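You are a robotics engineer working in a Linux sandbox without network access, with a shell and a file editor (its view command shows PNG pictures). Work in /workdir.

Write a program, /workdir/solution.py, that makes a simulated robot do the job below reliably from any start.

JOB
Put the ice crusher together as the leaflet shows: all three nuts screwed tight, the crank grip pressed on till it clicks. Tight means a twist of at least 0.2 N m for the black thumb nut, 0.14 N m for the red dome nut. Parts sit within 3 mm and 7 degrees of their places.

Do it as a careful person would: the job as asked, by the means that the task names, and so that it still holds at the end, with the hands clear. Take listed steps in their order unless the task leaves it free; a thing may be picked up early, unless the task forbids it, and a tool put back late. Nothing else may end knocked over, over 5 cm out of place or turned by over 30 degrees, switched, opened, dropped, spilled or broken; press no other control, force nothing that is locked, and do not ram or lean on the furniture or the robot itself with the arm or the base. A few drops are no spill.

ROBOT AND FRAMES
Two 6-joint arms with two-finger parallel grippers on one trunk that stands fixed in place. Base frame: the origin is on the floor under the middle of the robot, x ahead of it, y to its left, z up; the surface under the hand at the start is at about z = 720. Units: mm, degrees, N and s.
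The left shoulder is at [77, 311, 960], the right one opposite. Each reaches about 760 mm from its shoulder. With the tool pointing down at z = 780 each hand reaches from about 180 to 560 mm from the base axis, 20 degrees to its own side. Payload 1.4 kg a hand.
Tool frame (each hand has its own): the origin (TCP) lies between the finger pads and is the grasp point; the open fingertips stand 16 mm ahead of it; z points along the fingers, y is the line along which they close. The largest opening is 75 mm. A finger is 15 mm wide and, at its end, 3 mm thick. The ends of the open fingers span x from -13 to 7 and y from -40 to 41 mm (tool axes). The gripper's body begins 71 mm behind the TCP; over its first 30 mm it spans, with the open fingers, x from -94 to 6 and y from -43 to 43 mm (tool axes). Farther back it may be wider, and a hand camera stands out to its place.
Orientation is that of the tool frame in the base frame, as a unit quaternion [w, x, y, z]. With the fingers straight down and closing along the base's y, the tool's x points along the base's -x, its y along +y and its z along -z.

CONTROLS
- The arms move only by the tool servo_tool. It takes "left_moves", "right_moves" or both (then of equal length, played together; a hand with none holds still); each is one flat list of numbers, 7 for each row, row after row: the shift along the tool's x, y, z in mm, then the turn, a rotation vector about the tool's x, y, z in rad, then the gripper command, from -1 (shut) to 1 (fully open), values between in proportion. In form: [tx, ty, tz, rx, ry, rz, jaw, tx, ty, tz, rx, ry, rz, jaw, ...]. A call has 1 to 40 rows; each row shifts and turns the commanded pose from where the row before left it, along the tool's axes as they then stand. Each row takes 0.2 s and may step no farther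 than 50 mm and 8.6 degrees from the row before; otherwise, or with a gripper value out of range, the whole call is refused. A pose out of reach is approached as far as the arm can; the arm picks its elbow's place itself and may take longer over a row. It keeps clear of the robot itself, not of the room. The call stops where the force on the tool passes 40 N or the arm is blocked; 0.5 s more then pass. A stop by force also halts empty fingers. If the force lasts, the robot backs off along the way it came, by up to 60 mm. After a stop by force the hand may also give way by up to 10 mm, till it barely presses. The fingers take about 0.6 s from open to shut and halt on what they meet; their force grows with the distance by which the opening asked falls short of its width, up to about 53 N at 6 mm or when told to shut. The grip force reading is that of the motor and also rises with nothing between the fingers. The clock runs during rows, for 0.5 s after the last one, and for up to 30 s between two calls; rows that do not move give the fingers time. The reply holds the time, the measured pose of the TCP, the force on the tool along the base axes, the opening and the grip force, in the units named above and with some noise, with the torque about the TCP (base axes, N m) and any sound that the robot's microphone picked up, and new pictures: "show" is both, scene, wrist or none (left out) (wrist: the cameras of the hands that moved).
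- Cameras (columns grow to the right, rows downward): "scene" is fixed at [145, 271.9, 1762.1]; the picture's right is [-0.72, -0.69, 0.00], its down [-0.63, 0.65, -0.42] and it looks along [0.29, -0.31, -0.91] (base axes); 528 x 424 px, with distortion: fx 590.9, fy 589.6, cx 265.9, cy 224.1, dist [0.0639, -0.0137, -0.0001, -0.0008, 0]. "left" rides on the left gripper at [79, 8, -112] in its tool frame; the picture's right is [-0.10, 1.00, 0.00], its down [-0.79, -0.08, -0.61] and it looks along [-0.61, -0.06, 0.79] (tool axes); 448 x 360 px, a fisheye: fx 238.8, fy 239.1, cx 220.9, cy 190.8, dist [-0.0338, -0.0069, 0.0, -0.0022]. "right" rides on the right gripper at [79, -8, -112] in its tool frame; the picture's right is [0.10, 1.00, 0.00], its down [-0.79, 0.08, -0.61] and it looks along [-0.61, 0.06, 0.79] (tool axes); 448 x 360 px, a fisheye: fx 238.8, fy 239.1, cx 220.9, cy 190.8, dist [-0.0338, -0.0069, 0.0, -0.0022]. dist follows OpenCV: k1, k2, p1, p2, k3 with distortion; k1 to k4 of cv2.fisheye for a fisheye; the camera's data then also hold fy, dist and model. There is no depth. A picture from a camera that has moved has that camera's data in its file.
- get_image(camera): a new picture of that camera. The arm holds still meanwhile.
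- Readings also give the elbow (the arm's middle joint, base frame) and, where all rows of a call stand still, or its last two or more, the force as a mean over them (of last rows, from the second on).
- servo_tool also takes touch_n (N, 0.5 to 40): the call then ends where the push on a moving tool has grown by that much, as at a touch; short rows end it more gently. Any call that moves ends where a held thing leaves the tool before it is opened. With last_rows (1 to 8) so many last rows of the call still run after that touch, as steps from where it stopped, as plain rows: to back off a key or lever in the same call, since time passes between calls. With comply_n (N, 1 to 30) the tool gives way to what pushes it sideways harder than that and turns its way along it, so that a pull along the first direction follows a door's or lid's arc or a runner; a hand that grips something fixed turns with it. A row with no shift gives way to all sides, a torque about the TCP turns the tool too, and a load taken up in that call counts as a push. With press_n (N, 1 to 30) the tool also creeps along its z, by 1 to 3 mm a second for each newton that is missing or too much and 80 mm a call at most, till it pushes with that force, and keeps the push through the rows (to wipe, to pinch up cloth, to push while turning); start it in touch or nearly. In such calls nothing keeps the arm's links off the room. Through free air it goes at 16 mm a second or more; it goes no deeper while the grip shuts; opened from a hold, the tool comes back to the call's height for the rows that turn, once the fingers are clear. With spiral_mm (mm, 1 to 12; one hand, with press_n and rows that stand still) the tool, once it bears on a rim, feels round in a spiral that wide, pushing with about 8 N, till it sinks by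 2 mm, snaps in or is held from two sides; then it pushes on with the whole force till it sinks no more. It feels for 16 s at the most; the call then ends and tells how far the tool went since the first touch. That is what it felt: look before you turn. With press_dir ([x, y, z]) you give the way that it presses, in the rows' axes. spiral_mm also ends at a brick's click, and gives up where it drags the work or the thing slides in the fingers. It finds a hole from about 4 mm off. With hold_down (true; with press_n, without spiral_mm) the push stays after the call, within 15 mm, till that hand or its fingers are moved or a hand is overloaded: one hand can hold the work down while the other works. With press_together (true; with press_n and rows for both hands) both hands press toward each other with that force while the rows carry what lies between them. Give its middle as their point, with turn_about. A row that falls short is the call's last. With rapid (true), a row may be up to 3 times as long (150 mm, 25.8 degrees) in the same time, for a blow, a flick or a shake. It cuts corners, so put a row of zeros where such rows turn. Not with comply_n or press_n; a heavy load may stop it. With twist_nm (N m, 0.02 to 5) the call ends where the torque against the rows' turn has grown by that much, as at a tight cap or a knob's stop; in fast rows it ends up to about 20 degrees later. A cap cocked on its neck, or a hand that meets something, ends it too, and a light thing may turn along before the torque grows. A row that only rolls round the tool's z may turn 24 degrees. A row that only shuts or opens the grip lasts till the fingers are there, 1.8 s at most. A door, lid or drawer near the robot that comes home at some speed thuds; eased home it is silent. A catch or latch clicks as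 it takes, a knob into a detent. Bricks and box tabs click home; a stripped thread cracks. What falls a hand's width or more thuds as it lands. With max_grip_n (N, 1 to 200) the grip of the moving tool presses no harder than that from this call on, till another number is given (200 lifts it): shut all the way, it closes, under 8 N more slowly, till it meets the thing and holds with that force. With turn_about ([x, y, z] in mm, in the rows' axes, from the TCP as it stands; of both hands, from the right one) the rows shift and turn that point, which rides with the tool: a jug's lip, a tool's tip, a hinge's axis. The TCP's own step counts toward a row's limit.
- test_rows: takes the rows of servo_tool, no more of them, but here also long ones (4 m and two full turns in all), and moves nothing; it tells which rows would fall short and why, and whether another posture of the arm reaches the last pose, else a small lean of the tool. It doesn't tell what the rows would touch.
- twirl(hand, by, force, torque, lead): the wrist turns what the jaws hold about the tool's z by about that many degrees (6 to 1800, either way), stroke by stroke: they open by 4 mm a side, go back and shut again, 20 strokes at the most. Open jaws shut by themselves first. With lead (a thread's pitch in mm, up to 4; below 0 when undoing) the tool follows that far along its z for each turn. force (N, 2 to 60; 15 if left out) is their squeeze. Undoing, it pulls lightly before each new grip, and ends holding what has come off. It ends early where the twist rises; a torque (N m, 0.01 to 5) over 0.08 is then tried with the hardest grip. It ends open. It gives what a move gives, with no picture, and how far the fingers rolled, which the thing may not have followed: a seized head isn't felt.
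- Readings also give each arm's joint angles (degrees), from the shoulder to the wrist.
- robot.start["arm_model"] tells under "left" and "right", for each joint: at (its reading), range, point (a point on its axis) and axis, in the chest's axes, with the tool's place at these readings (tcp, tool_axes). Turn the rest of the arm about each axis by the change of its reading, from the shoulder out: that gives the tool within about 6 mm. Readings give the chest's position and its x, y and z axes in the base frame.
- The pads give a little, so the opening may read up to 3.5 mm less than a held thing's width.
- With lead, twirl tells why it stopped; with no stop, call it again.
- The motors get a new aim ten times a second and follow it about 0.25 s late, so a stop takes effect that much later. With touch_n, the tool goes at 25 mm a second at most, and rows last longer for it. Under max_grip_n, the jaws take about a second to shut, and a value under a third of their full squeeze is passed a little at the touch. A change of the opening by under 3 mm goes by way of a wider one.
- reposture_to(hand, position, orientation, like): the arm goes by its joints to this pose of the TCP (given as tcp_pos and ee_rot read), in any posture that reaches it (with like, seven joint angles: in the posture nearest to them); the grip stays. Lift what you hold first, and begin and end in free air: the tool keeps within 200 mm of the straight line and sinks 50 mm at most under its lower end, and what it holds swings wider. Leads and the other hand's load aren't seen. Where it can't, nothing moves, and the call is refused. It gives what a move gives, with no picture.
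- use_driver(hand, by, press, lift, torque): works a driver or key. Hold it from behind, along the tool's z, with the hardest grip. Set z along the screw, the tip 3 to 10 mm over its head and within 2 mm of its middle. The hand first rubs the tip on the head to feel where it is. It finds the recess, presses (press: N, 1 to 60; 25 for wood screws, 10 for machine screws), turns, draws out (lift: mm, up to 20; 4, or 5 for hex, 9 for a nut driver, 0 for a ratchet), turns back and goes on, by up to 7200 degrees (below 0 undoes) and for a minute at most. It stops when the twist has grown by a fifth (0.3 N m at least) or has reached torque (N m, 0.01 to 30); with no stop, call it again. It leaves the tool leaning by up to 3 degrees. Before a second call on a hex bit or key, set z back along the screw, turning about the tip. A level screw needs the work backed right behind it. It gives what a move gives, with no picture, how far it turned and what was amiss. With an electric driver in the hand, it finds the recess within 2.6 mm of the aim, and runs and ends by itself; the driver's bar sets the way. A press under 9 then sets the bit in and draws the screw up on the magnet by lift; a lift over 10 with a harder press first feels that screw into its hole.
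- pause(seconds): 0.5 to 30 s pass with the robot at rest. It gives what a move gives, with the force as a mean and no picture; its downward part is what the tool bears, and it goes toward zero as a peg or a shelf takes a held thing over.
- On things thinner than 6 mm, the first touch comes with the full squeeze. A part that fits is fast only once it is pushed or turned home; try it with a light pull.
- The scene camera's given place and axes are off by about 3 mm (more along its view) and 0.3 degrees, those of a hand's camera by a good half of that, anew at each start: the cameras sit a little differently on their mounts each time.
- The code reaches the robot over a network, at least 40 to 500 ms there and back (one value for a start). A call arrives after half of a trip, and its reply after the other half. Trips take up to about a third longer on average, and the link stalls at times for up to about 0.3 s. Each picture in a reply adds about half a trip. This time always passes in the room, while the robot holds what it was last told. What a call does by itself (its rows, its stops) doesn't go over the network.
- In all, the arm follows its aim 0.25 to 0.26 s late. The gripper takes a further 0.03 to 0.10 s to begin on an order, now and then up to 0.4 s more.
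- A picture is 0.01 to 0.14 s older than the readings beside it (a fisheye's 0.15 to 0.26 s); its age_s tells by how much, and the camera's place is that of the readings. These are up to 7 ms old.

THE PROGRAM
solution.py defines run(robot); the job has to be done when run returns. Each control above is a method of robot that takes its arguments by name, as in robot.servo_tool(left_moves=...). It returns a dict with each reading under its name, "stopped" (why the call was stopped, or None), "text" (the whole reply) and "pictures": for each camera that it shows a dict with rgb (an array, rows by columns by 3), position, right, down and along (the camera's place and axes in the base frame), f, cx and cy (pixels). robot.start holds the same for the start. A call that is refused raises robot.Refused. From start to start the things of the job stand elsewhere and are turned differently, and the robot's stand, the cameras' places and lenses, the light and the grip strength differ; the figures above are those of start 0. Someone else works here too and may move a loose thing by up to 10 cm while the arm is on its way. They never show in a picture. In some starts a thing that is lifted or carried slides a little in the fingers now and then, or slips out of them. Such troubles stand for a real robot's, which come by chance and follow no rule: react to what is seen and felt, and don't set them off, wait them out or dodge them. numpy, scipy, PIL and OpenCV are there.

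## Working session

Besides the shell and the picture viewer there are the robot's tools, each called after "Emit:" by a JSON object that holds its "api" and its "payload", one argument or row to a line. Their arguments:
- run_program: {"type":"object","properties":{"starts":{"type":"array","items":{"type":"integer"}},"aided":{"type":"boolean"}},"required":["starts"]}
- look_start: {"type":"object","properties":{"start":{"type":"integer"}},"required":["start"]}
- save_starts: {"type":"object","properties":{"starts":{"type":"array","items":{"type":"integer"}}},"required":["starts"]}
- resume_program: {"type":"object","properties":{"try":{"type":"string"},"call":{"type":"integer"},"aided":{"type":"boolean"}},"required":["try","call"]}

Start 0 reads:
time_s: 0.0
left_tcp_pos: [259.3, 465.8, 1014.6]
left_ee_rot: [0.001, -0.004, 1.0, 0.003]
left_contact_force: [0.0, 0.5, -0.1]
left_moment: [-0.01, -0.01, -0.01]
left_width: 74.9
left_grip_force: 0.0
left_joint angles: [-34.3, 5.1, 0.0, 91.4, 83.3, 90.2, -33.7]
left_elbow: [95.6, 324.1, 1222.9]
right_tcp_pos: [350.6, -178.1, 954.9]
right_ee_rot: [-0.003, -0.002, 1.0, 0.005]
right_contact_force: [0.0, -0.1, 0.5]
right_moment: [-0.01, 0.03, 0.04]
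right_width: 75.1
right_grip_force: 0.1
right_joint angles: [19.7, 18.7, 0.0, 88.5, 72.9, 89.3, 19.5]
right_elbow: [160.2, -265.6, 1211.2]
chest position: [-0.1, 0.0, 960.0]
chest axes: [[1.0, -0.0004, 0.0], [0.0004, 1.0, 0.0], [0.0, 0.0, 1.0]]
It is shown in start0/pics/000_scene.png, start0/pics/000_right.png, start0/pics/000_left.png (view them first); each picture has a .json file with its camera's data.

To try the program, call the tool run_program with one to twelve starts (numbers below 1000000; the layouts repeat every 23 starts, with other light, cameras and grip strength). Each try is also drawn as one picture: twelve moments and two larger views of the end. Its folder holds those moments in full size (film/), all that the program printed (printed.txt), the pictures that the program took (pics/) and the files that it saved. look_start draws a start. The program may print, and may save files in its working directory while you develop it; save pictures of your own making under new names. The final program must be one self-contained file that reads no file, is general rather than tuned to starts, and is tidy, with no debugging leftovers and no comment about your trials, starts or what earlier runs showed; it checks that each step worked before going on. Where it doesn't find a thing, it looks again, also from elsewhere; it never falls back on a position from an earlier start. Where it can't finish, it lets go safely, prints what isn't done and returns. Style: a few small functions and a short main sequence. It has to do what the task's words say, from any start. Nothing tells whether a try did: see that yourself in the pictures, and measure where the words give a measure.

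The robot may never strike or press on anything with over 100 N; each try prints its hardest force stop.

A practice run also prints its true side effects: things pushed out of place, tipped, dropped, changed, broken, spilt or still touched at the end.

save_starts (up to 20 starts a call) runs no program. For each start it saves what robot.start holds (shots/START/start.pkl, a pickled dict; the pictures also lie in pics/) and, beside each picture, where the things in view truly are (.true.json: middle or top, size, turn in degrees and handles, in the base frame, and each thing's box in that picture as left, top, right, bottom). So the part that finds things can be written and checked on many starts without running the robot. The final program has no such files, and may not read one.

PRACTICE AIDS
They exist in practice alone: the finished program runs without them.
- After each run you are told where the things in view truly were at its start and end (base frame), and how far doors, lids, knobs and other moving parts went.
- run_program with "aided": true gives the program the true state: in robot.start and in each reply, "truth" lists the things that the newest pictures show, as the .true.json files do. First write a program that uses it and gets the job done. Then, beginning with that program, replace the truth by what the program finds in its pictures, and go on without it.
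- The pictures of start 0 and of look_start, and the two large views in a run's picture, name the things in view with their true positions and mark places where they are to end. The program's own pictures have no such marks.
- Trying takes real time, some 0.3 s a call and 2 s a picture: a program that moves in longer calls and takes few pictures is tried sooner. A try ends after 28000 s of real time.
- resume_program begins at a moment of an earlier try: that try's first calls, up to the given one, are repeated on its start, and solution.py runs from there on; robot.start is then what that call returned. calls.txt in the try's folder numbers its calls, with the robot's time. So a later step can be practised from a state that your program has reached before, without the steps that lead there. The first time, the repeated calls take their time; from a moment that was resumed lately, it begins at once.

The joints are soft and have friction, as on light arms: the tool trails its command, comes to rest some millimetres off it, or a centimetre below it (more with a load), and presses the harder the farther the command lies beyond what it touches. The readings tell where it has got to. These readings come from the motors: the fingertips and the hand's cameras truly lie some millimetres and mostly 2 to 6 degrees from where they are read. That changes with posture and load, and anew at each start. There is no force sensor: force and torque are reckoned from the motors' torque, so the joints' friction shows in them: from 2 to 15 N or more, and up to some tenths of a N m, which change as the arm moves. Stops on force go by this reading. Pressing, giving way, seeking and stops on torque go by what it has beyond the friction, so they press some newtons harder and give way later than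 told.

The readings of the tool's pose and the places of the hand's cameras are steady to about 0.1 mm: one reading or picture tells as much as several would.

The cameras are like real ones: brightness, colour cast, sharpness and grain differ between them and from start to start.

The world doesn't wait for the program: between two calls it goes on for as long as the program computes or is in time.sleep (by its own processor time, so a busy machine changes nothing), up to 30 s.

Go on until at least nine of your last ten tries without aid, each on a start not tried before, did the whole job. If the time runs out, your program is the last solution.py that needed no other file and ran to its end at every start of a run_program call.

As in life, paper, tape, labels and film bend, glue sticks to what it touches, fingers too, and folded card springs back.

```bash
cd /workdir; ls -laR . | head -100; cat start0/pics/*.json; nproc; free -g; python3 -V; pip list 2>/dev/null
```

```text
.:
total 16
drwxr-xr-x  4 agent agent 4096 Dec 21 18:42 .
drwxr-xr-x 22 root  root  4096 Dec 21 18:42 ..
drwxr-xr-x  2 agent agent 4096 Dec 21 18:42 pics
drwxr-xr-x  3 agent agent 4096 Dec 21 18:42 start0

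./pics:
total 8
drwxr-xr-x 2 agent agent 4096 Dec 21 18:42 .
drwxr-xr-x 4 agent agent 4096 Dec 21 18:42 ..

./start0:
total 12
drwxr-xr-x 3 agent agent 4096 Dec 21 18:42 .
drwxr-xr-x 4 agent agent 4096 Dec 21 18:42 ..
drwxr-xr-x 2 agent agent 4096 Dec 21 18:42 pics

./start0/pics:
total 788
drwxr-xr-x 2 agent agent   4096 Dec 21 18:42 .
drwxr-xr-x 3 agent agent   4096 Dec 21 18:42 ..
-rw-r--r-- 1 agent agent    271 Jan  1  1970 000_left.json
-rw-r--r-- 1 agent agent 219702 Jan  1  1970 000_left.png
-rw-r--r-- 1 agent agent    270 Jan  1  1970 000_right.json
-rw-r--r-- 1 agent agent 218984 Jan  1  1970 000_right.png
-rw-r--r-- 1 agent agent    276 Jan  1  1970 000_scene.json
-rw-r--r-- 1 agent agent 341445 Jan  1  1970 000_scene.png
{"position": [180.7, 472.3, 1127.0], "right": [0.0887, 0.9961, 0.005], "down": [0.7861, -0.0731, 0.6137], "along": [0.6117, -0.0504, -0.7894], "f": 238.8, "cx": 220.9, "cy": 190.8, "fy": 239.1, "dist": [-0.0338, -0.0069, 0.0, -0.0022], "model": "fisheye", "age_s": 0.215}{"position": [271.8, -188.2, 1068.0], "right": [-0.1009, 0.9949, 0.0117], "down": [0.789, 0.0728, 0.6101], "along": [0.606, 0.0708, -0.7923], "f": 238.8, "cx": 220.9, "cy": 190.8, "fy": 239.1, "dist": [-0.0338, -0.0069, 0.0, -0.0022], "model": "fisheye", "age_s": 0.198}{"position": [145.0, 271.9, 1762.1], "right": [-0.7197, -0.6943, 0.0], "down": [-0.6288, 0.6517, -0.4242], "along": [0.2945, -0.3053, -0.9056], "f": 590.9, "cx": 265.9, "cy": 224.1, "fy": 589.6, "dist": [0.0639, -0.0137, -0.0001, -0.0008, 0], "model": "radial", "age_s": 0.07}2
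               total        used        free      shared  buff/cache   available
Mem:               3           0           3           0           0           3
Swap:              0           0           0
Python 3.13.15
```

View /workdir/start0/pics/000_scene.png

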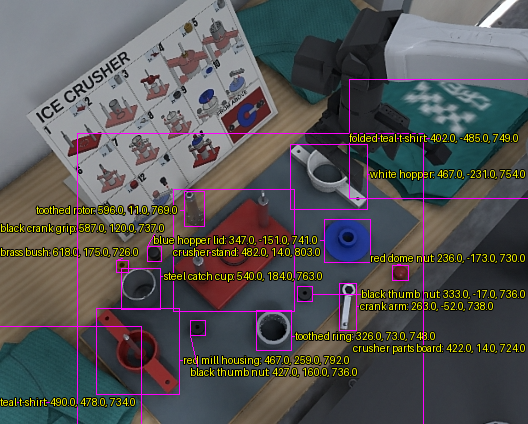

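View /workdir/start0/pics/000_right.png

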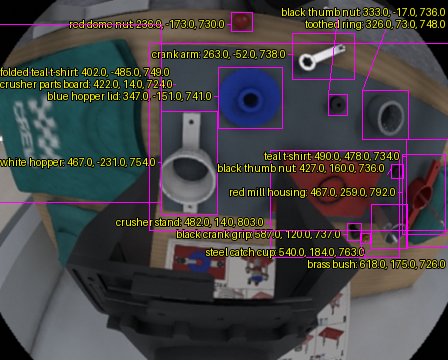

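View /workdir/start0/pics/000_left.png

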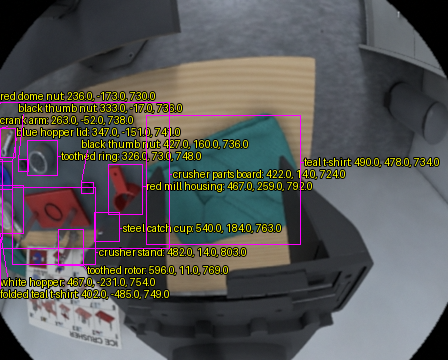

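Emit:
{"api": "save_starts", "payload": {
  "starts": [0,1,2,3,4,5,6,7,8,9,10,11,12,13,14,15,16,17,18,19]
}}

```text
shots/0: start.pkl, pics/000_scene.true.json, pics/000_right.true.json, pics/000_left.true.json
shots/1: start.pkl, pics/000_scene.true.json, pics/000_right.true.json, pics/000_left.true.json
shots/2: start.pkl, pics/000_scene.true.json, pics/000_right.true.json, pics/000_left.true.json
shots/3: start.pkl, pics/000_scene.true.json, pics/000_right.true.json, pics/000_left.true.json
shots/4: start.pkl, pics/000_scene.true.json, pics/000_right.true.json, pics/000_left.true.json
shots/5: start.pkl, pics/000_scene.true.json, pics/000_right.true.json, pics/000_left.true.json
shots/6: start.pkl, pics/000_scene.true.json, pics/000_right.true.json, pics/000_left.true.json
shots/7: start.pkl, pics/000_scene.true.json, pics/000_right.true.json, pics/000_left.true.json
shots/8: start.pkl, pics/000_scene.true.json, pics/000_right.true.json, pics/000_left.true.json
shots/9: start.pkl, pics/000_scene.true.json, pics/000_right.true.json, pics/000_left.true.json
shots/10: start.pkl, pics/000_scene.true.json, pics/000_right.true.json, pics/000_left.true.json
shots/11: start.pkl, pics/000_scene.true.json, pics/000_right.true.json, pics/000_left.true.json
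shots/12: start.pkl, pics/000_scene.true.json, pics/000_right.true.json, pics/000_left.true.json
shots/13: start.pkl, pics/000_scene.true.json, pics/000_right.true.json, pics/000_left.true.json
shots/14: start.pkl, pics/000_scene.true.json, pics/000_right.true.json, pics/000_left.true.json
shots/15: start.pkl, pics/000_scene.true.json, pics/000_right.true.json, pics/000_left.true.json
shots/16: start.pkl, pics/000_scene.true.json, pics/000_right.true.json, pics/000_left.true.json
shots/17: start.pkl, pics/000_scene.true.json, pics/000_right.true.json, pics/000_left.true.json
shots/18: start.pkl, pics/000_scene.true.json, pics/000_right.true.json, pics/000_left.true.json
shots/19: start.pkl, pics/000_scene.true.json, pics/000_right.true.json, pics/000_left.true.json
```

```bash
cd /workdir; ls -R shots | head -40; cat shots/0/pics/*scene.true.json; python3 -c "
import numpy, scipy, cv2, PIL; print(numpy.__version__, scipy.__version__, cv2.__version__, PIL.__version__)"; which gcc g++ cc; python3 -c "import matplotlib"; python3 -c "import numba"; python3 -c "import torch"; python3 -c "import sklearn"
```

```text
shots:
0
1
10
11
12
13
14
15
16
17
18
19
2
3
4
5
6
7
8
9

shots/0:
pics
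start.pkl

shots/0/pics:
000_left.json
000_left.png
000_left.true.json
000_right.json
000_right.png
000_right.true.json
000_scene.json
000_scene.png
000_scene.true.json

shots/1:
pics
start.pkl
{"time_s": 0.0, "things": [{"name": "crusher stand", "centre": [482.0, 14.0, 803.0], "size": [200.0, 120.0, 147.0], "yaw": -90.0, "tilt": 0, "foot_top_z": [729.0, 876.0], "box": [173, 189, 294, 311]}, {"name": "steel catch cup", "centre": [540.0, 184.0, 763.0], "size": [58.0, 57.0, 68.0], "yaw": 3.0, "tilt": 0, "foot_top_z": [729.0, 797.0], "box": [121, 268, 160, 309]}, {"name": "red mill housing", "centre": [467.0, 259.0, 792.0], "size": [182.0, 68.0, 126.0], "yaw": 0.0, "tilt": 0, "foot_top_z": [729.0, 855.0], "box": [96, 308, 179, 394]}, {"name": "brass bush", "centre": [618.0, 175.0, 726.0], "size": [20.0, 20.0, 12.0], "yaw": -36.0, "tilt": 0, "foot_top_z": [720.0, 732.0], "box": [116, 260, 128, 272]}, {"name": "toothed ring", "centre": [326.0, 73.0, 748.0], "size": [59.0, 59.0, 39.0], "yaw": 4.0, "tilt": 0, "foot_top_z": [729.0, 768.0], "box": [256, 310, 291, 350]}, {"name": "toothed rotor", "centre": [596.0, 11.0, 769.0], "size": [34.0, 34.0, 98.0], "yaw": -100.0, "tilt": 0, "foot_top_z": [720.0, 818.0], "box": [184, 191, 204, 226]}, {"name": "white hopper", "centre": [467.0, -231.0, 754.0], "size": [182.0, 85.0, 50.0], "yaw": 0.0, "tilt": 0, "foot_top_z": [729.0, 779.0], "box": [290, 144, 367, 209]}, {"name": "blue hopper lid", "centre": [347.0, -151.0, 741.0], "size": [88.0, 88.0, 24.0], "yaw": 180.0, "tilt": 0, "foot_top_z": [729.0, 753.0], "box": [324, 219, 370, 262]}, {"name": "crank arm", "centre": [263.0, -52.0, 738.0], "size": [83.0, 26.0, 22.0], "yaw": 124.0, "tilt": 14, "foot_top_z": [719.0, 757.0], "box": [339, 283, 356, 330]}, {"name": "black thumb nut", "centre":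 [333.0, -17.0, 736.0], "size": [25.0, 25.0, 15.0], "yaw": -151.0, "tilt": 0, "foot_top_z": [729.0, 744.0], "box": [297, 286, 312, 301]}, {"name": "black thumb nut", "centre": [427.0, 160.0, 736.0], "size": [25.0, 25.0, 15.0], "yaw": 49.0, "tilt": 0, "foot_top_z": [729.0, 744.0], "box": [190, 320, 205, 335]}, {"name": "red dome nut", "centre": [236.0, -173.0, 730.0], "size": [25.0, 25.0, 20.0], "yaw": 64.0, "tilt": 0, "foot_top_z": [720.0, 740.0], "box": [392, 265, 408, 280]}, {"name": "black crank grip", "centre": [587.0, 120.0, 737.0], "size": [23.0, 23.0, 34.0], "yaw": -174.0, "tilt": 0, "foot_top_z": [720.0, 754.0], "box": [147, 246, 161, 261]}, {"name": "crusher parts board", "centre": [422.0, 14.0, 724.0], "size": [600.0, 300.0, 9.0], "yaw": -90.0, "tilt": 0, "foot_top_z": [720.0, 729.0], "box": [77, 133, 423, 451]}, {"name": "teal t-shirt", "centre": [490.0, 478.0, 734.0], "corners": [[404.0, 314.0, 736.0], [625.0, 344.0, 735.0], [540.0, 645.0, 739.0], [321.0, 562.0, 731.0]], "top_z": 763.0, "box": [-18, 326, 141, 452]}, {"name": "folded teal t-shirt", "centre": [402.0, -485.0, 749.0], "size": [286.0, 372.0, 20.0], "yaw": 1.0, "tilt": 0, "foot_top_z": [740.0, 759.0], "box": [349, 79, 535, 198]}]}2.3.5 1.16.1 4.12.0 12.3.0which: no gcc in (/usr/local/sbin:/usr/local/bin:/usr/sbin:/usr/bin:/sbin:/bin)
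which: no g++ in (/usr/local/sbin:/usr/local/bin:/usr/sbin:/usr/bin:/sbin:/bin)
which: no cc in (/usr/local/sbin:/usr/local/bin:/usr/sbin:/usr/bin:/sbin:/bin)
Traceback (most recent call last):
  File "<string>", line 1, in <module>
    import matplotlib
ModuleNotFoundError: No module named 'matplotlib'
Traceback (most recent call last):
  File "<string>", line 1, in <module>
    import numba
ModuleNotFoundError: No module named 'numba'
Traceback (most recent call last):
  File "<string>", line 1, in <module>
    import torch
ModuleNotFoundError: No module named 'torch'
Traceback (most recent call last):
  File "<string>", line 1, in <module>
    import sklearn
ModuleNotFoundError: No module named 'sklearn'
```

```bash
cd /workdir; mkdir -p dev tmp; python3 -c "
import pickle,numpy as np
s=pickle.load(open('shots/0/start.pkl','rb'))
for k,v in s.items():
    if k=='pictures':
        for c,p in v.items(): print(c,{a:(b.shape if hasattr(b,'shape') and b.ndim>1 else b) for a,b in p.items()})
    else: print(k,':',v)
"
python3 -c "
import cv2
im=cv2.imread('shots/0/pics/000_scene.png')
cv2.imwrite('tmp/a.png',cv2.resize(im,None,fx=3,fy=3,interpolation=cv2.INTER_CUBIC))
cv2.imwrite('tmp/b.png',cv2.resize(im[0:220,20:290],None,fx=6,fy=6,interpolation=cv2.INTER_CUBIC))
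"
```

```text
stopped : None
text : time_s: 0.0
left_tcp_pos: [259.3, 465.8, 1014.6]
left_ee_rot: [0.001, -0.004, 1.0, 0.003]
left_contact_force: [0.0, 0.5, -0.1]
left_moment: [-0.01, -0.01, -0.01]
left_width: 74.9
left_grip_force: 0.0
left_joint angles: [-34.3, 5.1, 0.0, 91.4, 83.3, 90.2, -33.7]
left_elbow: [95.6, 324.1, 1222.9]
right_tcp_pos: [350.6, -178.1, 954.9]
right_ee_rot: [-0.003, -0.002, 1.0, 0.005]
right_contact_force: [0.0, -0.1, 0.5]
right_moment: [-0.01, 0.03, 0.04]
right_width: 75.1
right_grip_force: 0.1
right_joint angles: [19.7, 18.7, 0.0, 88.5, 72.9, 89.3, 19.5]
right_elbow: [160.2, -265.6, 1211.2]
chest position: [-0.1, 0.0, 960.0]
chest axes: [[1.0, -0.0004, 0.0], [0.0004, 1.0, 0.0], [0.0, 0.0, 1.0]]
time_s : 0.0
left_tcp_pos : [259.3, 465.8, 1014.6]
left_ee_rot : [0.001, -0.004, 1.0, 0.003]
left_contact_force : [0.0, 0.5, -0.1]
left_moment : [-0.01, -0.01, -0.01]
left_width : 74.9
left_grip_force : 0.0
left_joint angles : [-34.3, 5.1, 0.0, 91.4, 83.3, 90.2, -33.7]
left_elbow : [95.6, 324.1, 1222.9]
right_tcp_pos : [350.6, -178.1, 954.9]
right_ee_rot : [-0.003, -0.002, 1.0, 0.005]
right_contact_force : [0.0, -0.1, 0.5]
right_moment : [-0.01, 0.03, 0.04]
right_width : 75.1
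right_grip_force : 0.1
right_joint angles : [19.7, 18.7, 0.0, 88.5, 72.9, 89.3, 19.5]
right_elbow : [160.2, -265.6, 1211.2]
chest position : [-0.1, 0.0, 960.0]
chest axes : [[1.0, -0.0004, 0.0], [0.0004, 1.0, 0.0], [0.0, 0.0, 1.0]]
scene {'position': array([ 145. ,  271.9, 1762.1]), 'right': array([-0.7197, -0.6943,  0.    ]), 'down': array([-0.6288,  0.6517, -0.4242]), 'along': array([ 0.2945, -0.3053, -0.9056]), 'f': 590.9, 'cx': 265.9, 'cy': 224.1, 'fy': 589.6, 'dist': array([ 0.0639, -0.0137, -0.0001, -0.0008,  0.    ]), 'model': 'radial', 'age_s': 0.07, 'rgb': (424, 528, 3)}
right {'position': array([ 271.8, -188.2, 1068. ]), 'right': array([-0.1009,  0.9949,  0.0117]), 'down': array([0.789 , 0.0728, 0.6101]), 'along': array([ 0.606 ,  0.0708, -0.7923]), 'f': 238.8, 'cx': 220.9, 'cy': 190.8, 'fy': 239.1, 'dist': array([-0.0338, -0.0069,  0.    , -0.0022]), 'model': 'fisheye', 'age_s': 0.198, 'rgb': (360, 448, 3)}
left {'position': array([ 180.7,  472.3, 1127. ]), 'right': array([0.0887, 0.9961, 0.005 ]), 'down': array([ 0.7861, -0.0731,  0.6137]), 'along': array([ 0.6117, -0.0504, -0.7894]), 'f': 238.8, 'cx': 220.9, 'cy': 190.8, 'fy': 239.1, 'dist': array([-0.0338, -0.0069,  0.    , -0.0022]), 'model': 'fisheye', 'age_s': 0.215, 'rgb': (360, 448, 3)}
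arm_model : {'left': {'at': [-34.28, 5.06, 0.0, 91.41, 83.31, 90.17, -33.72], 'range': [[-148.0, 173.0], [-88.0, 118.0], [0.0, 0.0], [2.0, 175.0], [-88.0, 88.0], [2.0, 178.0], [-118.0, 118.0]], 'point': [[60.0, 300.0, -40.9], [76.5, 311.2, 0.0], [76.5, 311.2, 0.0], [95.8, 324.4, 263.0], [302.5, 465.3, 295.0], [335.4, 487.7, 221.2], [302.8, 465.6, 185.7]], 'axis': [[0.0, 0.0, -1.0], [-0.5633, 0.8263, 0.0], [0.0, 0.0, 0.0], [-0.5633, 0.8263, 0.0], [-0.5633, 0.8263, 0.0], [0.8263, 0.5633, 0.004], [-0.0016, -0.0047, 1.0]], 'slides': [False, False, False, False, False, False, False], 'tcp': [259.0, 465.8, 54.6], 'tool_axes': [[-1.0, -0.0098, -0.0016], [-0.0098, 0.9999, 0.0047], [0.0016, 0.0047, -1.0]]}, 'right': {'at': [19.72, 18.7, 0.0, 88.46, 72.88, 89.31, 19.47], 'range': [[-148.0, 173.0], [-88.0, 118.0], [0.0, 0.0], [2.0, 175.0], [-88.0, 88.0], [2.0, 178.0], [-118.0, 118.0]], 'point': [[60.0, -300.0, -40.9], [78.8, -293.2, 0.0], [78.8, -293.2, 0.0], [158.5, -264.7, 250.1], [395.5, -179.7, 235.1], [432.7, -166.4, 161.1], [395.3, -179.4, 125.8]], 'axis': [[0.0, 0.0, 1.0], [-0.3374, 0.9414, 0.0], [0.0, 0.0, 0.0], [-0.3374, 0.9414, 0.0], [-0.3374, 0.9414, 0.0], [-0.9414, -0.3374, 0.0007], [-0.0047, 0.0112, -0.9999]], 'slides': [False, False, False, False, False, False, False], 'tcp': [350.7, -178.1, -4.9], 'tool_axes': [[-1.0, -0.0044, 0.0047], [-0.0043, 0.9999, 0.0112], [-0.0047, 0.0112, -0.9999]]}}
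```

View /workdir/tmp/a.png

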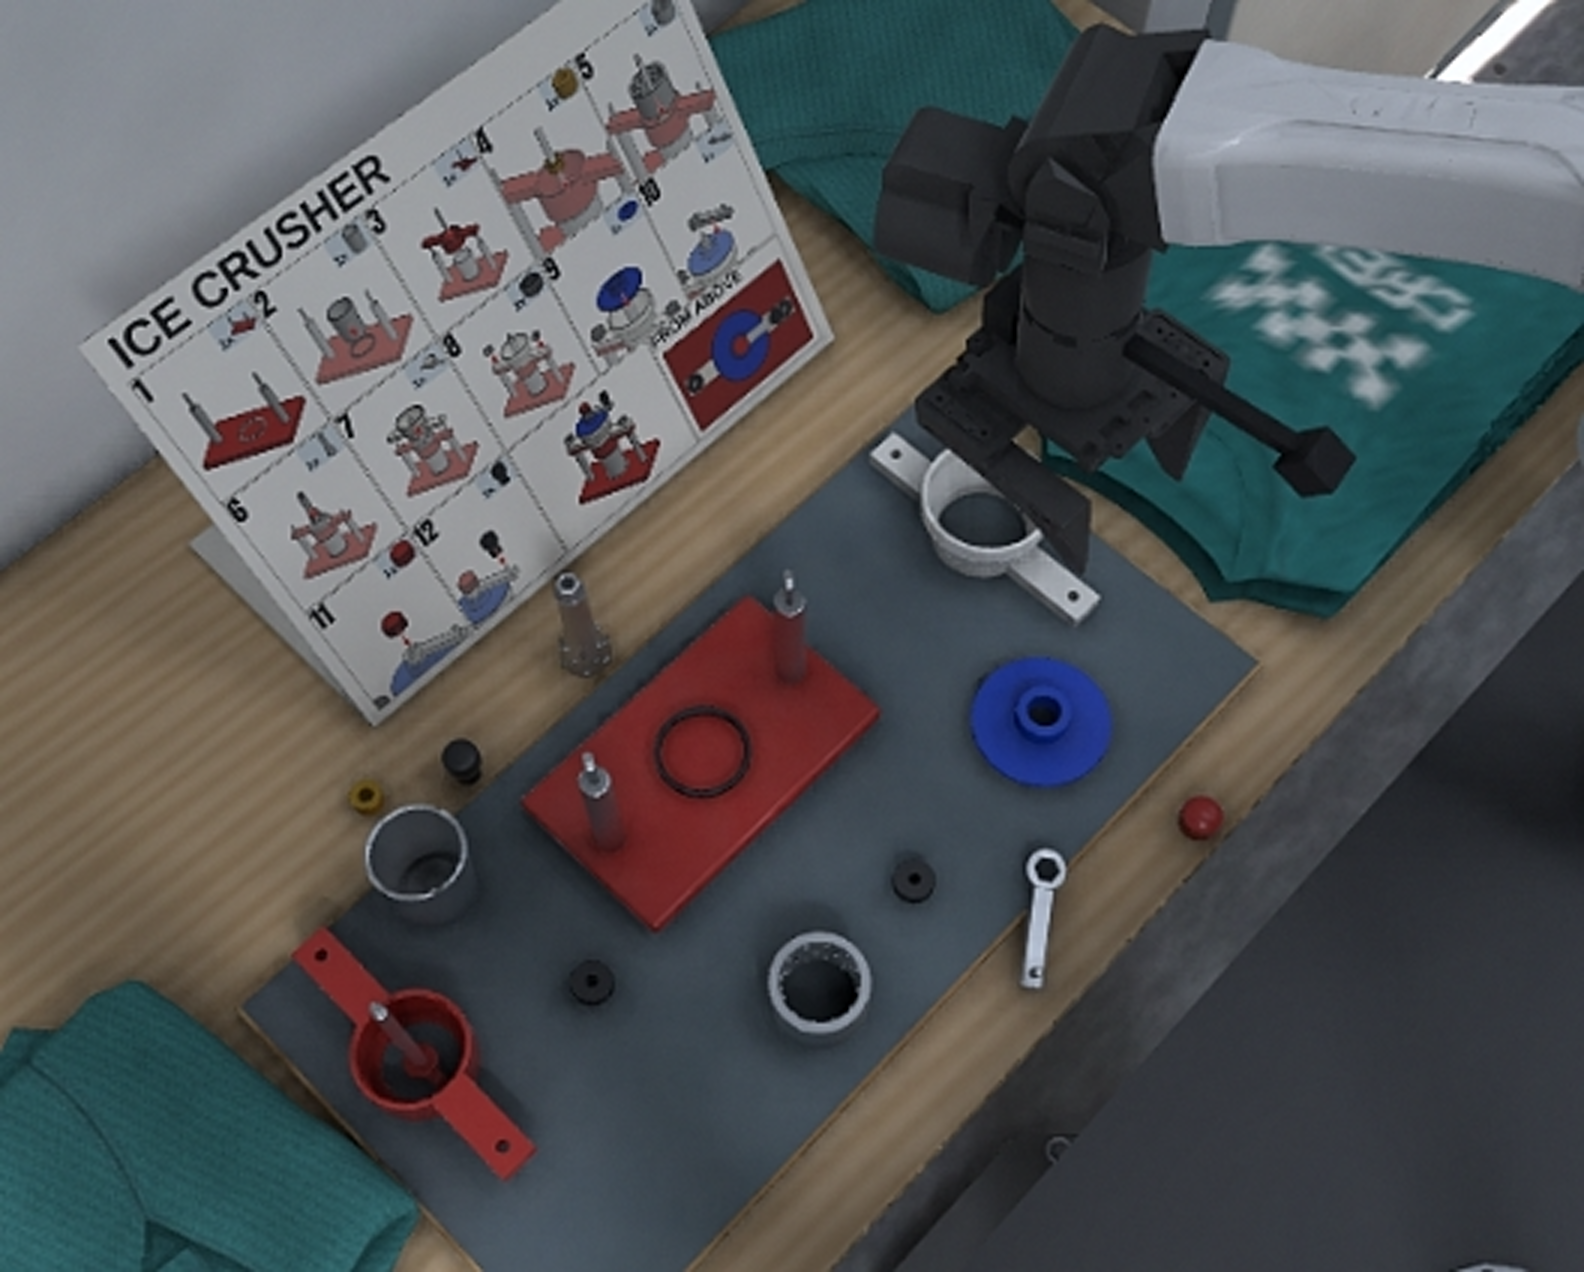

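View /workdir/tmp/b.png

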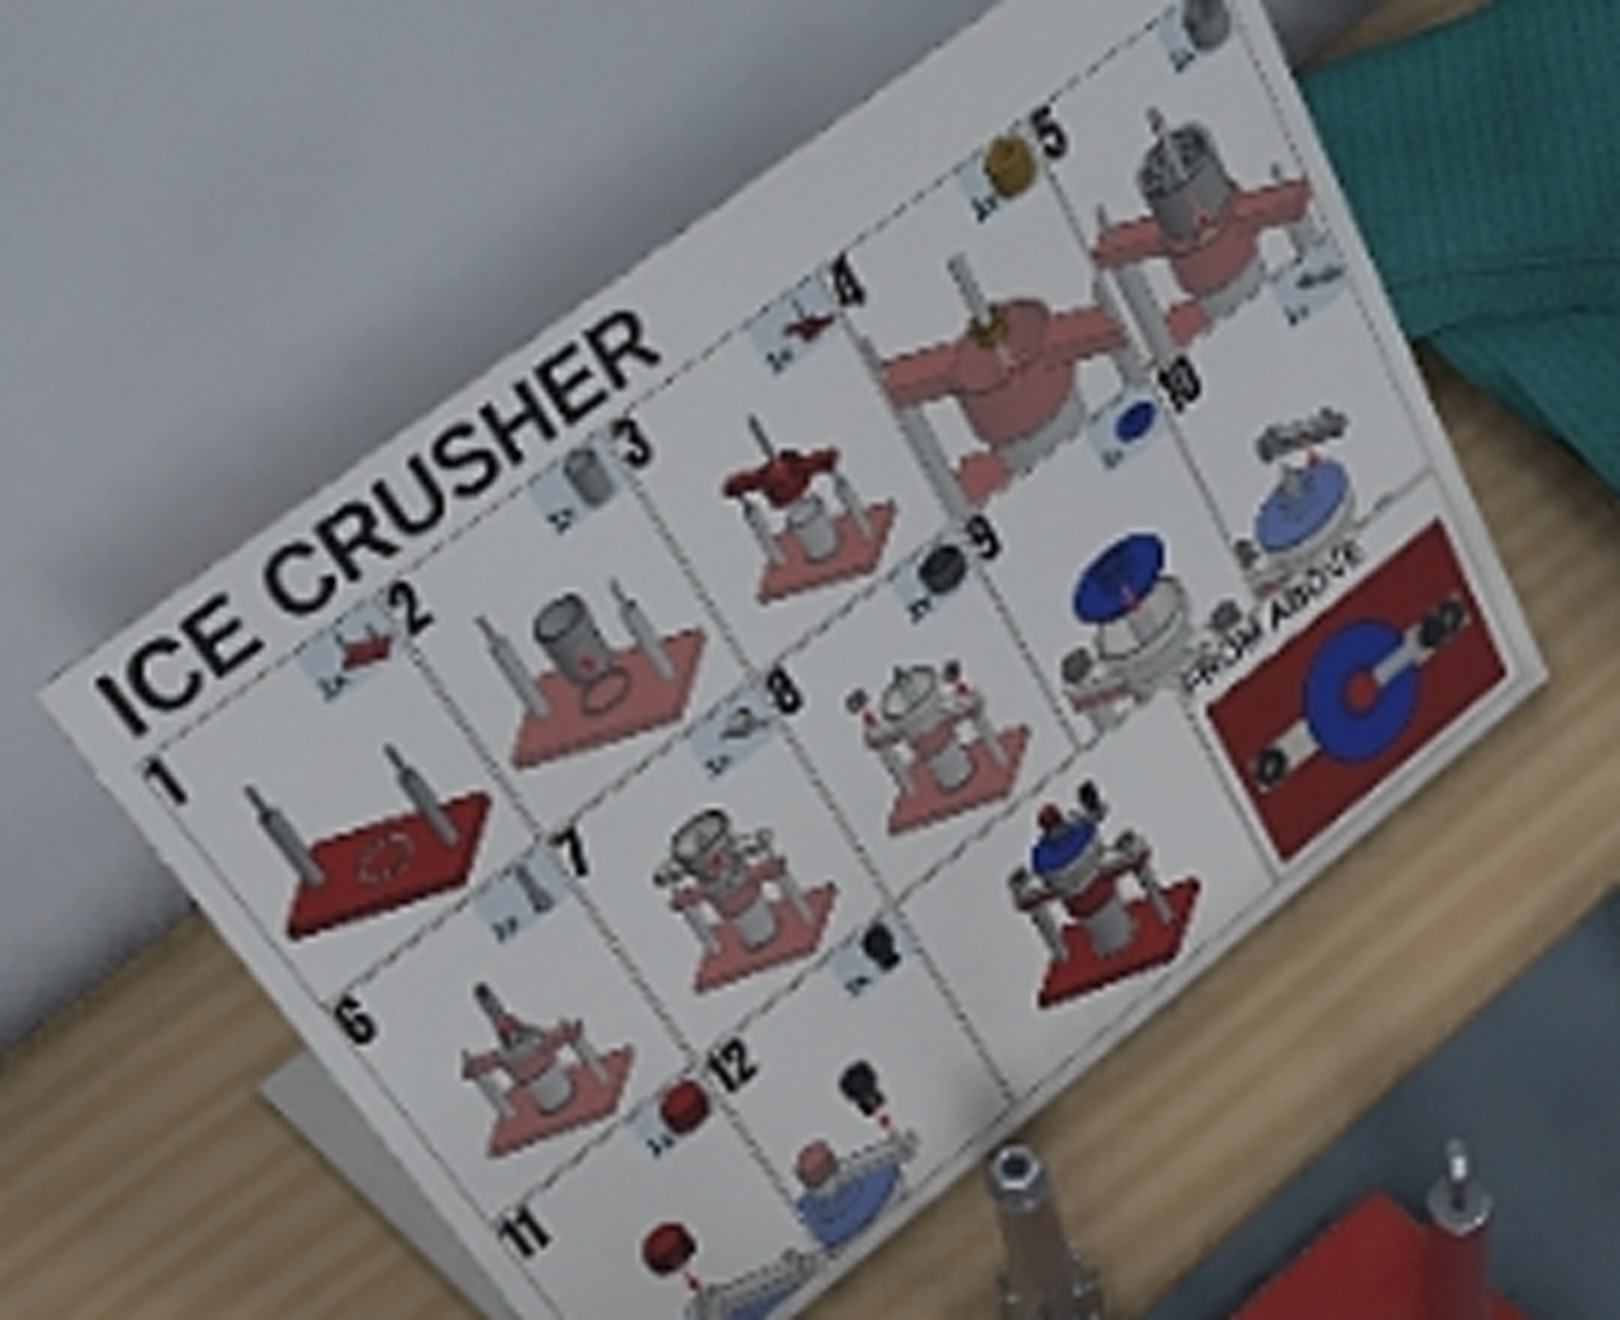

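Emit:
{"api": "save_starts", "payload": {
  "starts": [20,21,22,23,24,25,26,27,28,29,30,31,32,33,34,35,36,37,38,39]
}}

```text
shots/20: start.pkl, pics/000_scene.true.json, pics/000_right.true.json, pics/000_left.true.json
shots/21: start.pkl, pics/000_scene.true.json, pics/000_right.true.json, pics/000_left.true.json
shots/22: start.pkl, pics/000_scene.true.json, pics/000_right.true.json, pics/000_left.true.json
shots/23: start.pkl, pics/000_scene.true.json, pics/000_right.true.json, pics/000_left.true.json
shots/24: start.pkl, pics/000_scene.true.json, pics/000_right.true.json, pics/000_left.true.json
shots/25: start.pkl, pics/000_scene.true.json, pics/000_right.true.json, pics/000_left.true.json
shots/26: start.pkl, pics/000_scene.true.json, pics/000_right.true.json, pics/000_left.true.json
shots/27: start.pkl, pics/000_scene.true.json, pics/000_right.true.json, pics/000_left.true.json
shots/28: start.pkl, pics/000_scene.true.json, pics/000_right.true.json, pics/000_left.true.json
shots/29: start.pkl, pics/000_scene.true.json, pics/000_right.true.json, pics/000_left.true.json
shots/30: start.pkl, pics/000_scene.true.json, pics/000_right.true.json, pics/000_left.true.json
shots/31: start.pkl, pics/000_scene.true.json, pics/000_right.true.json, pics/000_left.true.json
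shots/32: start.pkl, pics/000_scene.true.json, pics/000_right.true.json, pics/000_left.true.json
shots/33: start.pkl, pics/000_scene.true.json, pics/000_right.true.json, pics/000_left.true.json
shots/34: start.pkl, pics/000_scene.true.json, pics/000_right.true.json, pics/000_left.true.json
shots/35: start.pkl, pics/000_scene.true.json, pics/000_right.true.json, pics/000_left.true.json
shots/36: start.pkl, pics/000_scene.true.json, pics/000_right.true.json, pics/000_left.true.json
shots/37: start.pkl, pics/000_scene.true.json, pics/000_right.true.json, pics/000_left.true.json
shots/38: start.pkl, pics/000_scene.true.json, pics/000_right.true.json, pics/000_left.true.json
shots/39: start.pkl, pics/000_scene.true.json, pics/000_right.true.json, pics/000_left.true.json
```

```bash
cd /workdir; python3 -c "
import cv2,numpy as np
for k in range(2):
    ims=[cv2.putText(cv2.imread(f'shots/{i}/pics/000_scene.png'),str(i),(5,25),0,0.9,(0,255,255),2) for i in range(12*k,12*k+12)]
    print([im.shape for im in ims])
    ims=[cv2.resize(im,(528,424)) for im in ims]
    cv2.imwrite(f'tmp/m{k}.png',np.vstack([np.hstack(ims[j*4:j*4+4]) for j in range(3)]))
"
python3 -c "
import json,collections
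d=collections.defaultdict(list)
for i in range(23):
    t=json.load(open(f'shots/{i}/pics/000_scene.true.json'))
    for o in t['things']:
        d[o['name']].append((i,o))
for n,l in d.items():
    if len(l)<15: continue
    print(n, set(tuple(o.get('size',[])) for i,o in l))
    print('   ',' '.join('%d:(%d,%d,%d|%d,%d)'%(i,*o['centre'][:2],o['foot_top_z'][0],o['yaw'],o['tilt']) for i,o in l if 'yaw' in o))
print([(n,len(l)) for n,l in d.items()])
"
```

```text
[(424, 528, 3), (424, 528, 3), (424, 528, 3), (424, 528, 3), (424, 528, 3), (424, 528, 3), (424, 528, 3), (424, 528, 3), (424, 528, 3), (424, 528, 3), (424, 528, 3), (424, 528, 3)]
[(424, 528, 3), (424, 528, 3), (424, 528, 3), (424, 528, 3), (424, 528, 3), (424, 528, 3), (424, 528, 3), (424, 528, 3), (424, 528, 3), (424, 528, 3), (424, 528, 3), (424, 528, 3)]
crusher stand {(200.0, 120.0, 147.0)}
    0:(482,14,729|-90,0) 1:(482,-36,729|-90,0) 2:(482,14,729|-90,0) 3:(457,-366,729|-135,0) 4:(501,22,729|-113,0) 5:(482,14,729|-90,0) 6:(457,-366,729|-135,0) 7:(457,-296,729|-135,0) 8:(428,-124,729|49,0) 9:(482,-36,729|-90,0) 10:(482,14,729|-90,0) 11:(582,14,729|-90,0) 12:(482,-36,729|-90,0) 13:(532,-36,729|-90,0) 14:(482,14,729|-90,0) 15:(637,32,729|140,0) 16:(482,14,729|-90,0) 17:(430,-403,729|45,0) 18:(482,14,729|-90,0) 19:(644,1,725|-174,1) 20:(457,-296,729|-135,0) 21:(482,14,729|-90,0) 22:(482,14,729|-90,0)
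steel catch cup {(58.0, 57.0, 68.0)}
    0:(540,184,729|3,0) 1:(333,194,729|16,0) 2:(368,166,729|3,0) 3:(504,-180,729|-123,0) 4:(283,193,729|-95,0) 5:(597,96,718|79,12) 6:(548,-209,729|-67,0) 7:(585,-185,729|70,0) 8:(427,130,729|-144,0) 9:(397,124,729|180,0) 10:(246,156,719|5,12) 11:(497,174,729|180,0) 12:(427,132,729|-92,0) 13:(498,136,729|-12,0) 14:(452,179,729|85,0) 15:(497,174,729|180,0) 16:(381,160,729|87,0) 17:(488,-192,729|-122,0) 18:(615,58,720|-111,0) 19:(663,171,729|56,0) 20:(510,-122,729|135,0) 21:(397,174,729|180,0) 22:(254,48,716|116,15)
red mill housing {(182.0, 68.0, 126.0)}
    0:(467,259,729|0,0) 1:(467,209,729|0,0) 2:(467,259,729|0,0) 3:(651,-273,729|142,0) 4:(417,259,729|0,0) 5:(467,259,729|0,0) 6:(620,-182,729|-45,0) 7:(620,-112,729|-45,0) 8:(590,-24,729|132,0) 9:(467,209,729|0,0) 10:(466,233,729|165,0) 11:(567,259,729|0,0) 12:(467,209,729|0,0) 13:(517,209,729|0,0) 14:(467,259,729|0,0) 15:(567,259,729|0,0) 16:(467,259,729|0,0) 17:(657,-272,729|-90,0) 18:(467,259,729|0,0) 19:(567,259,729|0,0) 20:(620,-112,729|-45,0) 21:(467,259,729|0,0) 22:(363,206,729|0,0)
brass bush {(20.0, 20.0, 12.0)}
    0:(618,175,720|-36,0) 1:(472,149,729|129,0) 2:(273,115,729|26,0) 3:(395,-280,729|68,0) 4:(572,176,720|69,0) 5:(333,-64,729|111,0) 6:(362,-361,729|118,0) 7:(325,-146,729|141,0) 8:(393,200,720|131,0) 9:(399,-15,729|-8,0) 10:(570,135,729|-30,0) 11:(722,97,720|147,0) 12:(246,-191,720|-43,0) 13:(329,301,720|-74,0) 14:(443,-144,729|-153,0) 15:(347,227,720|-29,0) 16:(286,-51,729|26,0) 17:(466,-105,729|87,0) 18:(360,224,729|175,0) 19:(353,105,720|144,0) 20:(492,30,729|-154,0) 21:(336,-5,729|-153,0) 22:(438,-112,729|23,0)
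toothed ring {(59.0, 59.0, 39.0)}
    0:(326,73,729|4,0) 1:(287,351,720|69,0) 2:(246,271,720|2,10) 3:(509,-58,729|99,0) 4:(203,279,717|139,11) 5:(247,221,720|2,10) 6:(583,17,720|147,0) 7:(403,-23,718|4,11) 8:(466,247,718|82,11) 9:(314,204,729|180,0) 10:(263,312,719|44,11) 11:(384,258,729|61,0) 12:(303,174,729|20,0) 13:(328,90,729|104,0) 14:(333,212,729|161,0) 15:(414,254,729|180,0) 16:(287,39,729|-133,0) 17:(601,-135,729|-142,0) 18:(253,278,719|98,11) 19:(429,259,729|-81,0) 20:(524,78,719|-112,10) 21:(247,321,719|-4,10) 22:(268,306,718|-14,12)
toothed rotor {(34.0, 34.0, 98.0)}
    0:(596,11,720|-100,0) 1:(529,115,729|99,0) 2:(489,172,729|-53,0) 3:(442,-237,729|15,0) 4:(467,169,729|180,0) 5:(401,181,729|-98,0) 6:(615,-254,729|121,0) 7:(603,-323,720|53,0) 8:(274,15,729|-156,0) 9:(346,127,729|69,0) 10:(351,107,729|48,0) 11:(489,25,729|-39,0) 12:(606,20,720|-176,0) 13:(674,-95,720|38,0) 14:(591,100,720|40,0) 15:(400,386,720|-74,0) 16:(612,84,720|147,0) 17:(546,-465,720|17,0) 18:(248,135,720|22,0) 19:(456,122,729|56,0) 20:(662,-303,720|117,0) 21:(302,123,729|161,0) 22:(346,282,729|33,0)
white hopper {(182.0, 85.0, 50.0)}
    0:(467,-231,729|0,0) 1:(467,-281,729|0,0) 2:(467,-231,729|0,0) 3:(350,-527,729|-32,0) 4:(417,-231,729|0,0) 5:(467,-231,729|0,0) 6:(273,-529,729|-45,0) 7:(273,-458,729|-45,0) 8:(238,-281,729|-45,0) 9:(467,-281,729|0,0) 10:(467,-231,729|0,0) 11:(567,-231,729|0,0) 12:(467,-281,729|0,0) 13:(517,-281,729|0,0) 14:(467,-231,729|0,0) 15:(567,-231,729|0,0) 16:(467,-231,729|0,0) 17:(273,-529,729|-45,0) 18:(561,-159,729|0,0) 19:(567,-231,729|0,0) 20:(377,-479,729|-58,0) 21:(467,-231,729|0,0) 22:(467,-231,729|0,0)
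blue hopper lid {(88.0, 88.0, 24.0)}
    0:(347,-151,729|180,0) 1:(300,-187,729|19,0) 2:(299,-148,729|-6,0) 3:(245,-387,729|135,0) 4:(340,-95,729|1,0) 5:(347,-151,729|180,0) 6:(245,-387,729|135,0) 7:(245,-317,729|135,0) 8:(210,-140,729|135,0) 9:(318,-121,729|22,0) 10:(347,-151,729|180,0) 11:(434,-152,729|0,0) 12:(363,-110,729|10,0) 13:(397,-201,729|180,0) 14:(347,-151,729|180,0) 15:(447,-151,729|180,0) 16:(347,-151,729|180,0) 17:(245,-387,729|135,0) 18:(347,-151,729|180,0) 19:(447,-151,729|180,0) 20:(232,-266,729|47,0) 21:(302,-118,729|-82,0) 22:(356,-88,729|-170,0)
crank arm {(83.0, 26.0, 22.0)}
    0:(263,-52,719|124,14) 1:(278,-45,728|154,1) 2:(375,83,729|-1,0) 3:(315,-223,729|145,0) 4:(360,84,729|117,0) 5:(301,-24,729|-176,0) 6:(408,-157,729|-96,0) 7:(354,-113,729|-47,0) 8:(349,-28,729|118,0) 9:(314,18,729|-100,0) 10:(330,-50,729|-156,0) 11:(415,118,729|91,0) 12:(339,16,729|165,0) 13:(400,-15,729|77,0) 14:(311,116,729|50,0) 15:(447,44,729|172,0) 16:(591,-41,717|-77,28) 17:(410,-288,729|45,0) 18:(455,191,729|175,0) 19:(465,24,729|155,0) 20:(396,-120,729|10,0) 21:(396,83,729|78,0) 22:(591,-88,718|69,14)
black thumb nut {(25.0, 25.0, 15.0)}
    0:(333,-17,729|-151,0) 0:(427,160,729|49,0) 1:(606,-154,720|-31,0) 1:(611,-36,720|95,0) 2:(444,-116,729|-61,0) 2:(380,-143,729|24,0) 3:(350,-330,729|146,0) 3:(565,-469,720|-65,0) 4:(187,-95,720|-169,0) 4:(208,43,717|89,90) 5:(609,175,720|76,0) 5:(235,-118,720|-122,180) 6:(467,-497,717|30,19) 6:(424,-281,729|-138,0) 7:(400,-206,729|-100,0) 7:(521,-410,720|-84,0) 8:(360,-383,720|-109,0) 8:(173,-20,720|146,0) 9:(591,-107,720|34,0) 9:(236,39,720|-57,0) 10:(601,-123,720|-20,0) 10:(594,53,720|78,0) 11:(352,-27,720|-140,0) 11:(730,51,720|-86,0) 12:(320,-201,729|-135,0) 12:(617,-105,720|-19,0) 13:(295,-140,720|163,0) 13:(588,112,729|178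,0) 14:(589,-13,717|-85,90) 14:(378,-22,729|-2,0) 15:(705,-251,720|84,0) 15:(381,-56,729|95,0) 16:(488,190,729|-2,0) 16:(538,-104,729|-95,0) 17:(389,-622,720|173,0) 17:(339,-158,720|-122,0) 18:(582,199,718|95,17) 18:(237,-107,720|-55,0) 19:(506,-39,729|-75,0) 19:(574,-109,729|-44,0) 20:(644,-231,729|32,0) 20:(527,-391,720|98,0) 21:(285,-2,729|-51,0) 21:(601,-165,720|57,0) 22:(600,-3,720|-76,0) 22:(620,67,720|20,0)
red dome nut {(25.0, 25.0, 20.0)}
    0:(236,-173,720|64,0) 1:(391,-105,729|-17,0) 2:(308,-22,729|169,0) 3:(178,-371,729|116,0) 4:(189,-228,720|129,0) 5:(252,-209,720|78,0) 6:(210,-290,720|-150,0) 7:(350,-267,729|-100,0) 8:(426,-258,718|-160,27) 9:(276,-228,729|-28,0) 10:(246,-130,720|-25,0) 11:(412,-246,729|180,0) 12:(243,-37,720|-144,0) 13:(389,-95,729|77,0) 14:(298,-212,729|-148,0) 15:(605,-141,729|134,0) 16:(401,-13,729|100,0) 17:(188,-351,729|-106,0) 18:(235,26,720|-73,0) 19:(457,-62,729|-24,0) 20:(272,-150,720|-86,0) 21:(289,44,729|-2,0) 22:(247,-86,720|35,0)
black crank grip {(23.0, 23.0, 34.0)}
    0:(587,120,720|-174,0) 1:(407,42,729|-128,0) 2:(600,-62,720|-51,0) 3:(397,-89,720|-135,0) 4:(203,119,720|75,0) 5:(309,87,729|-108,0) 6:(460,-14,720|33,0) 7:(195,-265,729|50,0) 8:(568,-158,720|100,0) 9:(241,210,720|-147,0) 10:(241,-220,720|77,0) 11:(336,-96,720|138,0) 12:(276,-127,729|153,0) 13:(341,-17,729|-31,0) 14:(545,-103,729|123,0) 15:(330,116,720|-124,0) 16:(280,-191,729|45,0) 17:(240,-253,720|-159,0) 18:(361,263,729|-14,0) 19:(353,201,720|115,0) 20:(531,-35,729|-44,0) 21:(591,1,720|173,0) 22:(274,127,729|128,0)
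crusher parts board {(600.0, 300.0, 9.0)}
    0:(422,14,720|-90,0) 1:(422,-36,720|-90,0) 2:(422,14,720|-90,0) 3:(415,-324,720|-135,0) 4:(372,14,720|-90,0) 5:(422,14,720|-90,0) 6:(415,-324,720|-135,0) 7:(415,-253,720|-135,0) 8:(379,-76,720|-135,0) 9:(422,-36,720|-90,0) 10:(422,14,720|-90,0) 11:(522,14,720|-90,0) 13:(472,-36,720|-90,0) 14:(422,14,720|-90,0) 15:(522,14,720|-90,0) 16:(422,14,720|-90,0) 17:(415,-324,720|-135,0) 18:(422,14,720|-90,0) 19:(522,14,720|-90,0) 20:(415,-253,720|-135,0) 21:(422,14,720|-90,0) 22:(422,14,720|-90,0)
folded teal t-shirt {(286.0, 372.0, 20.0)}
    0:(402,-485,740|1,0) 2:(402,-485,740|1,0) 2:(397,-467,716|-1,0) 4:(352,-485,740|1,0) 4:(347,-467,716|-1,0) 5:(402,-485,740|1,0) 5:(397,-467,716|-1,0) 7:(48,-591,740|-44,0) 8:(12,-415,740|-44,0) 9:(402,-535,740|1,0) 9:(397,-517,716|-1,0) 10:(402,-485,740|1,0) 11:(502,-485,740|1,0) 11:(497,-468,716|-1,0) 12:(402,-535,740|1,0) 12:(397,-517,716|-1,0) 14:(402,-485,740|1,0) 14:(397,-467,716|-1,0) 16:(402,-485,740|1,0) 16:(397,-467,716|-1,0) 19:(502,-485,740|1,0) 19:(497,-468,716|-1,0) 20:(48,-591,740|-44,0) 21:(402,-485,740|1,0) 21:(397,-467,716|-1,0) 22:(402,-485,740|1,0) 22:(397,-467,716|-1,0)
[('crusher stand', 23), ('steel catch cup', 23), ('red mill housing', 23), ('brass bush', 23), ('toothed ring', 23), ('toothed rotor', 23), ('white hopper', 23), ('blue hopper lid', 23), ('crank arm', 23), ('black thumb nut', 46), ('red dome nut', 23), ('black crank grip', 23), ('crusher parts board', 22), ('teal t-shirt', 4), ('folded teal t-shirt', 27), ('leaflet', 4)]
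```

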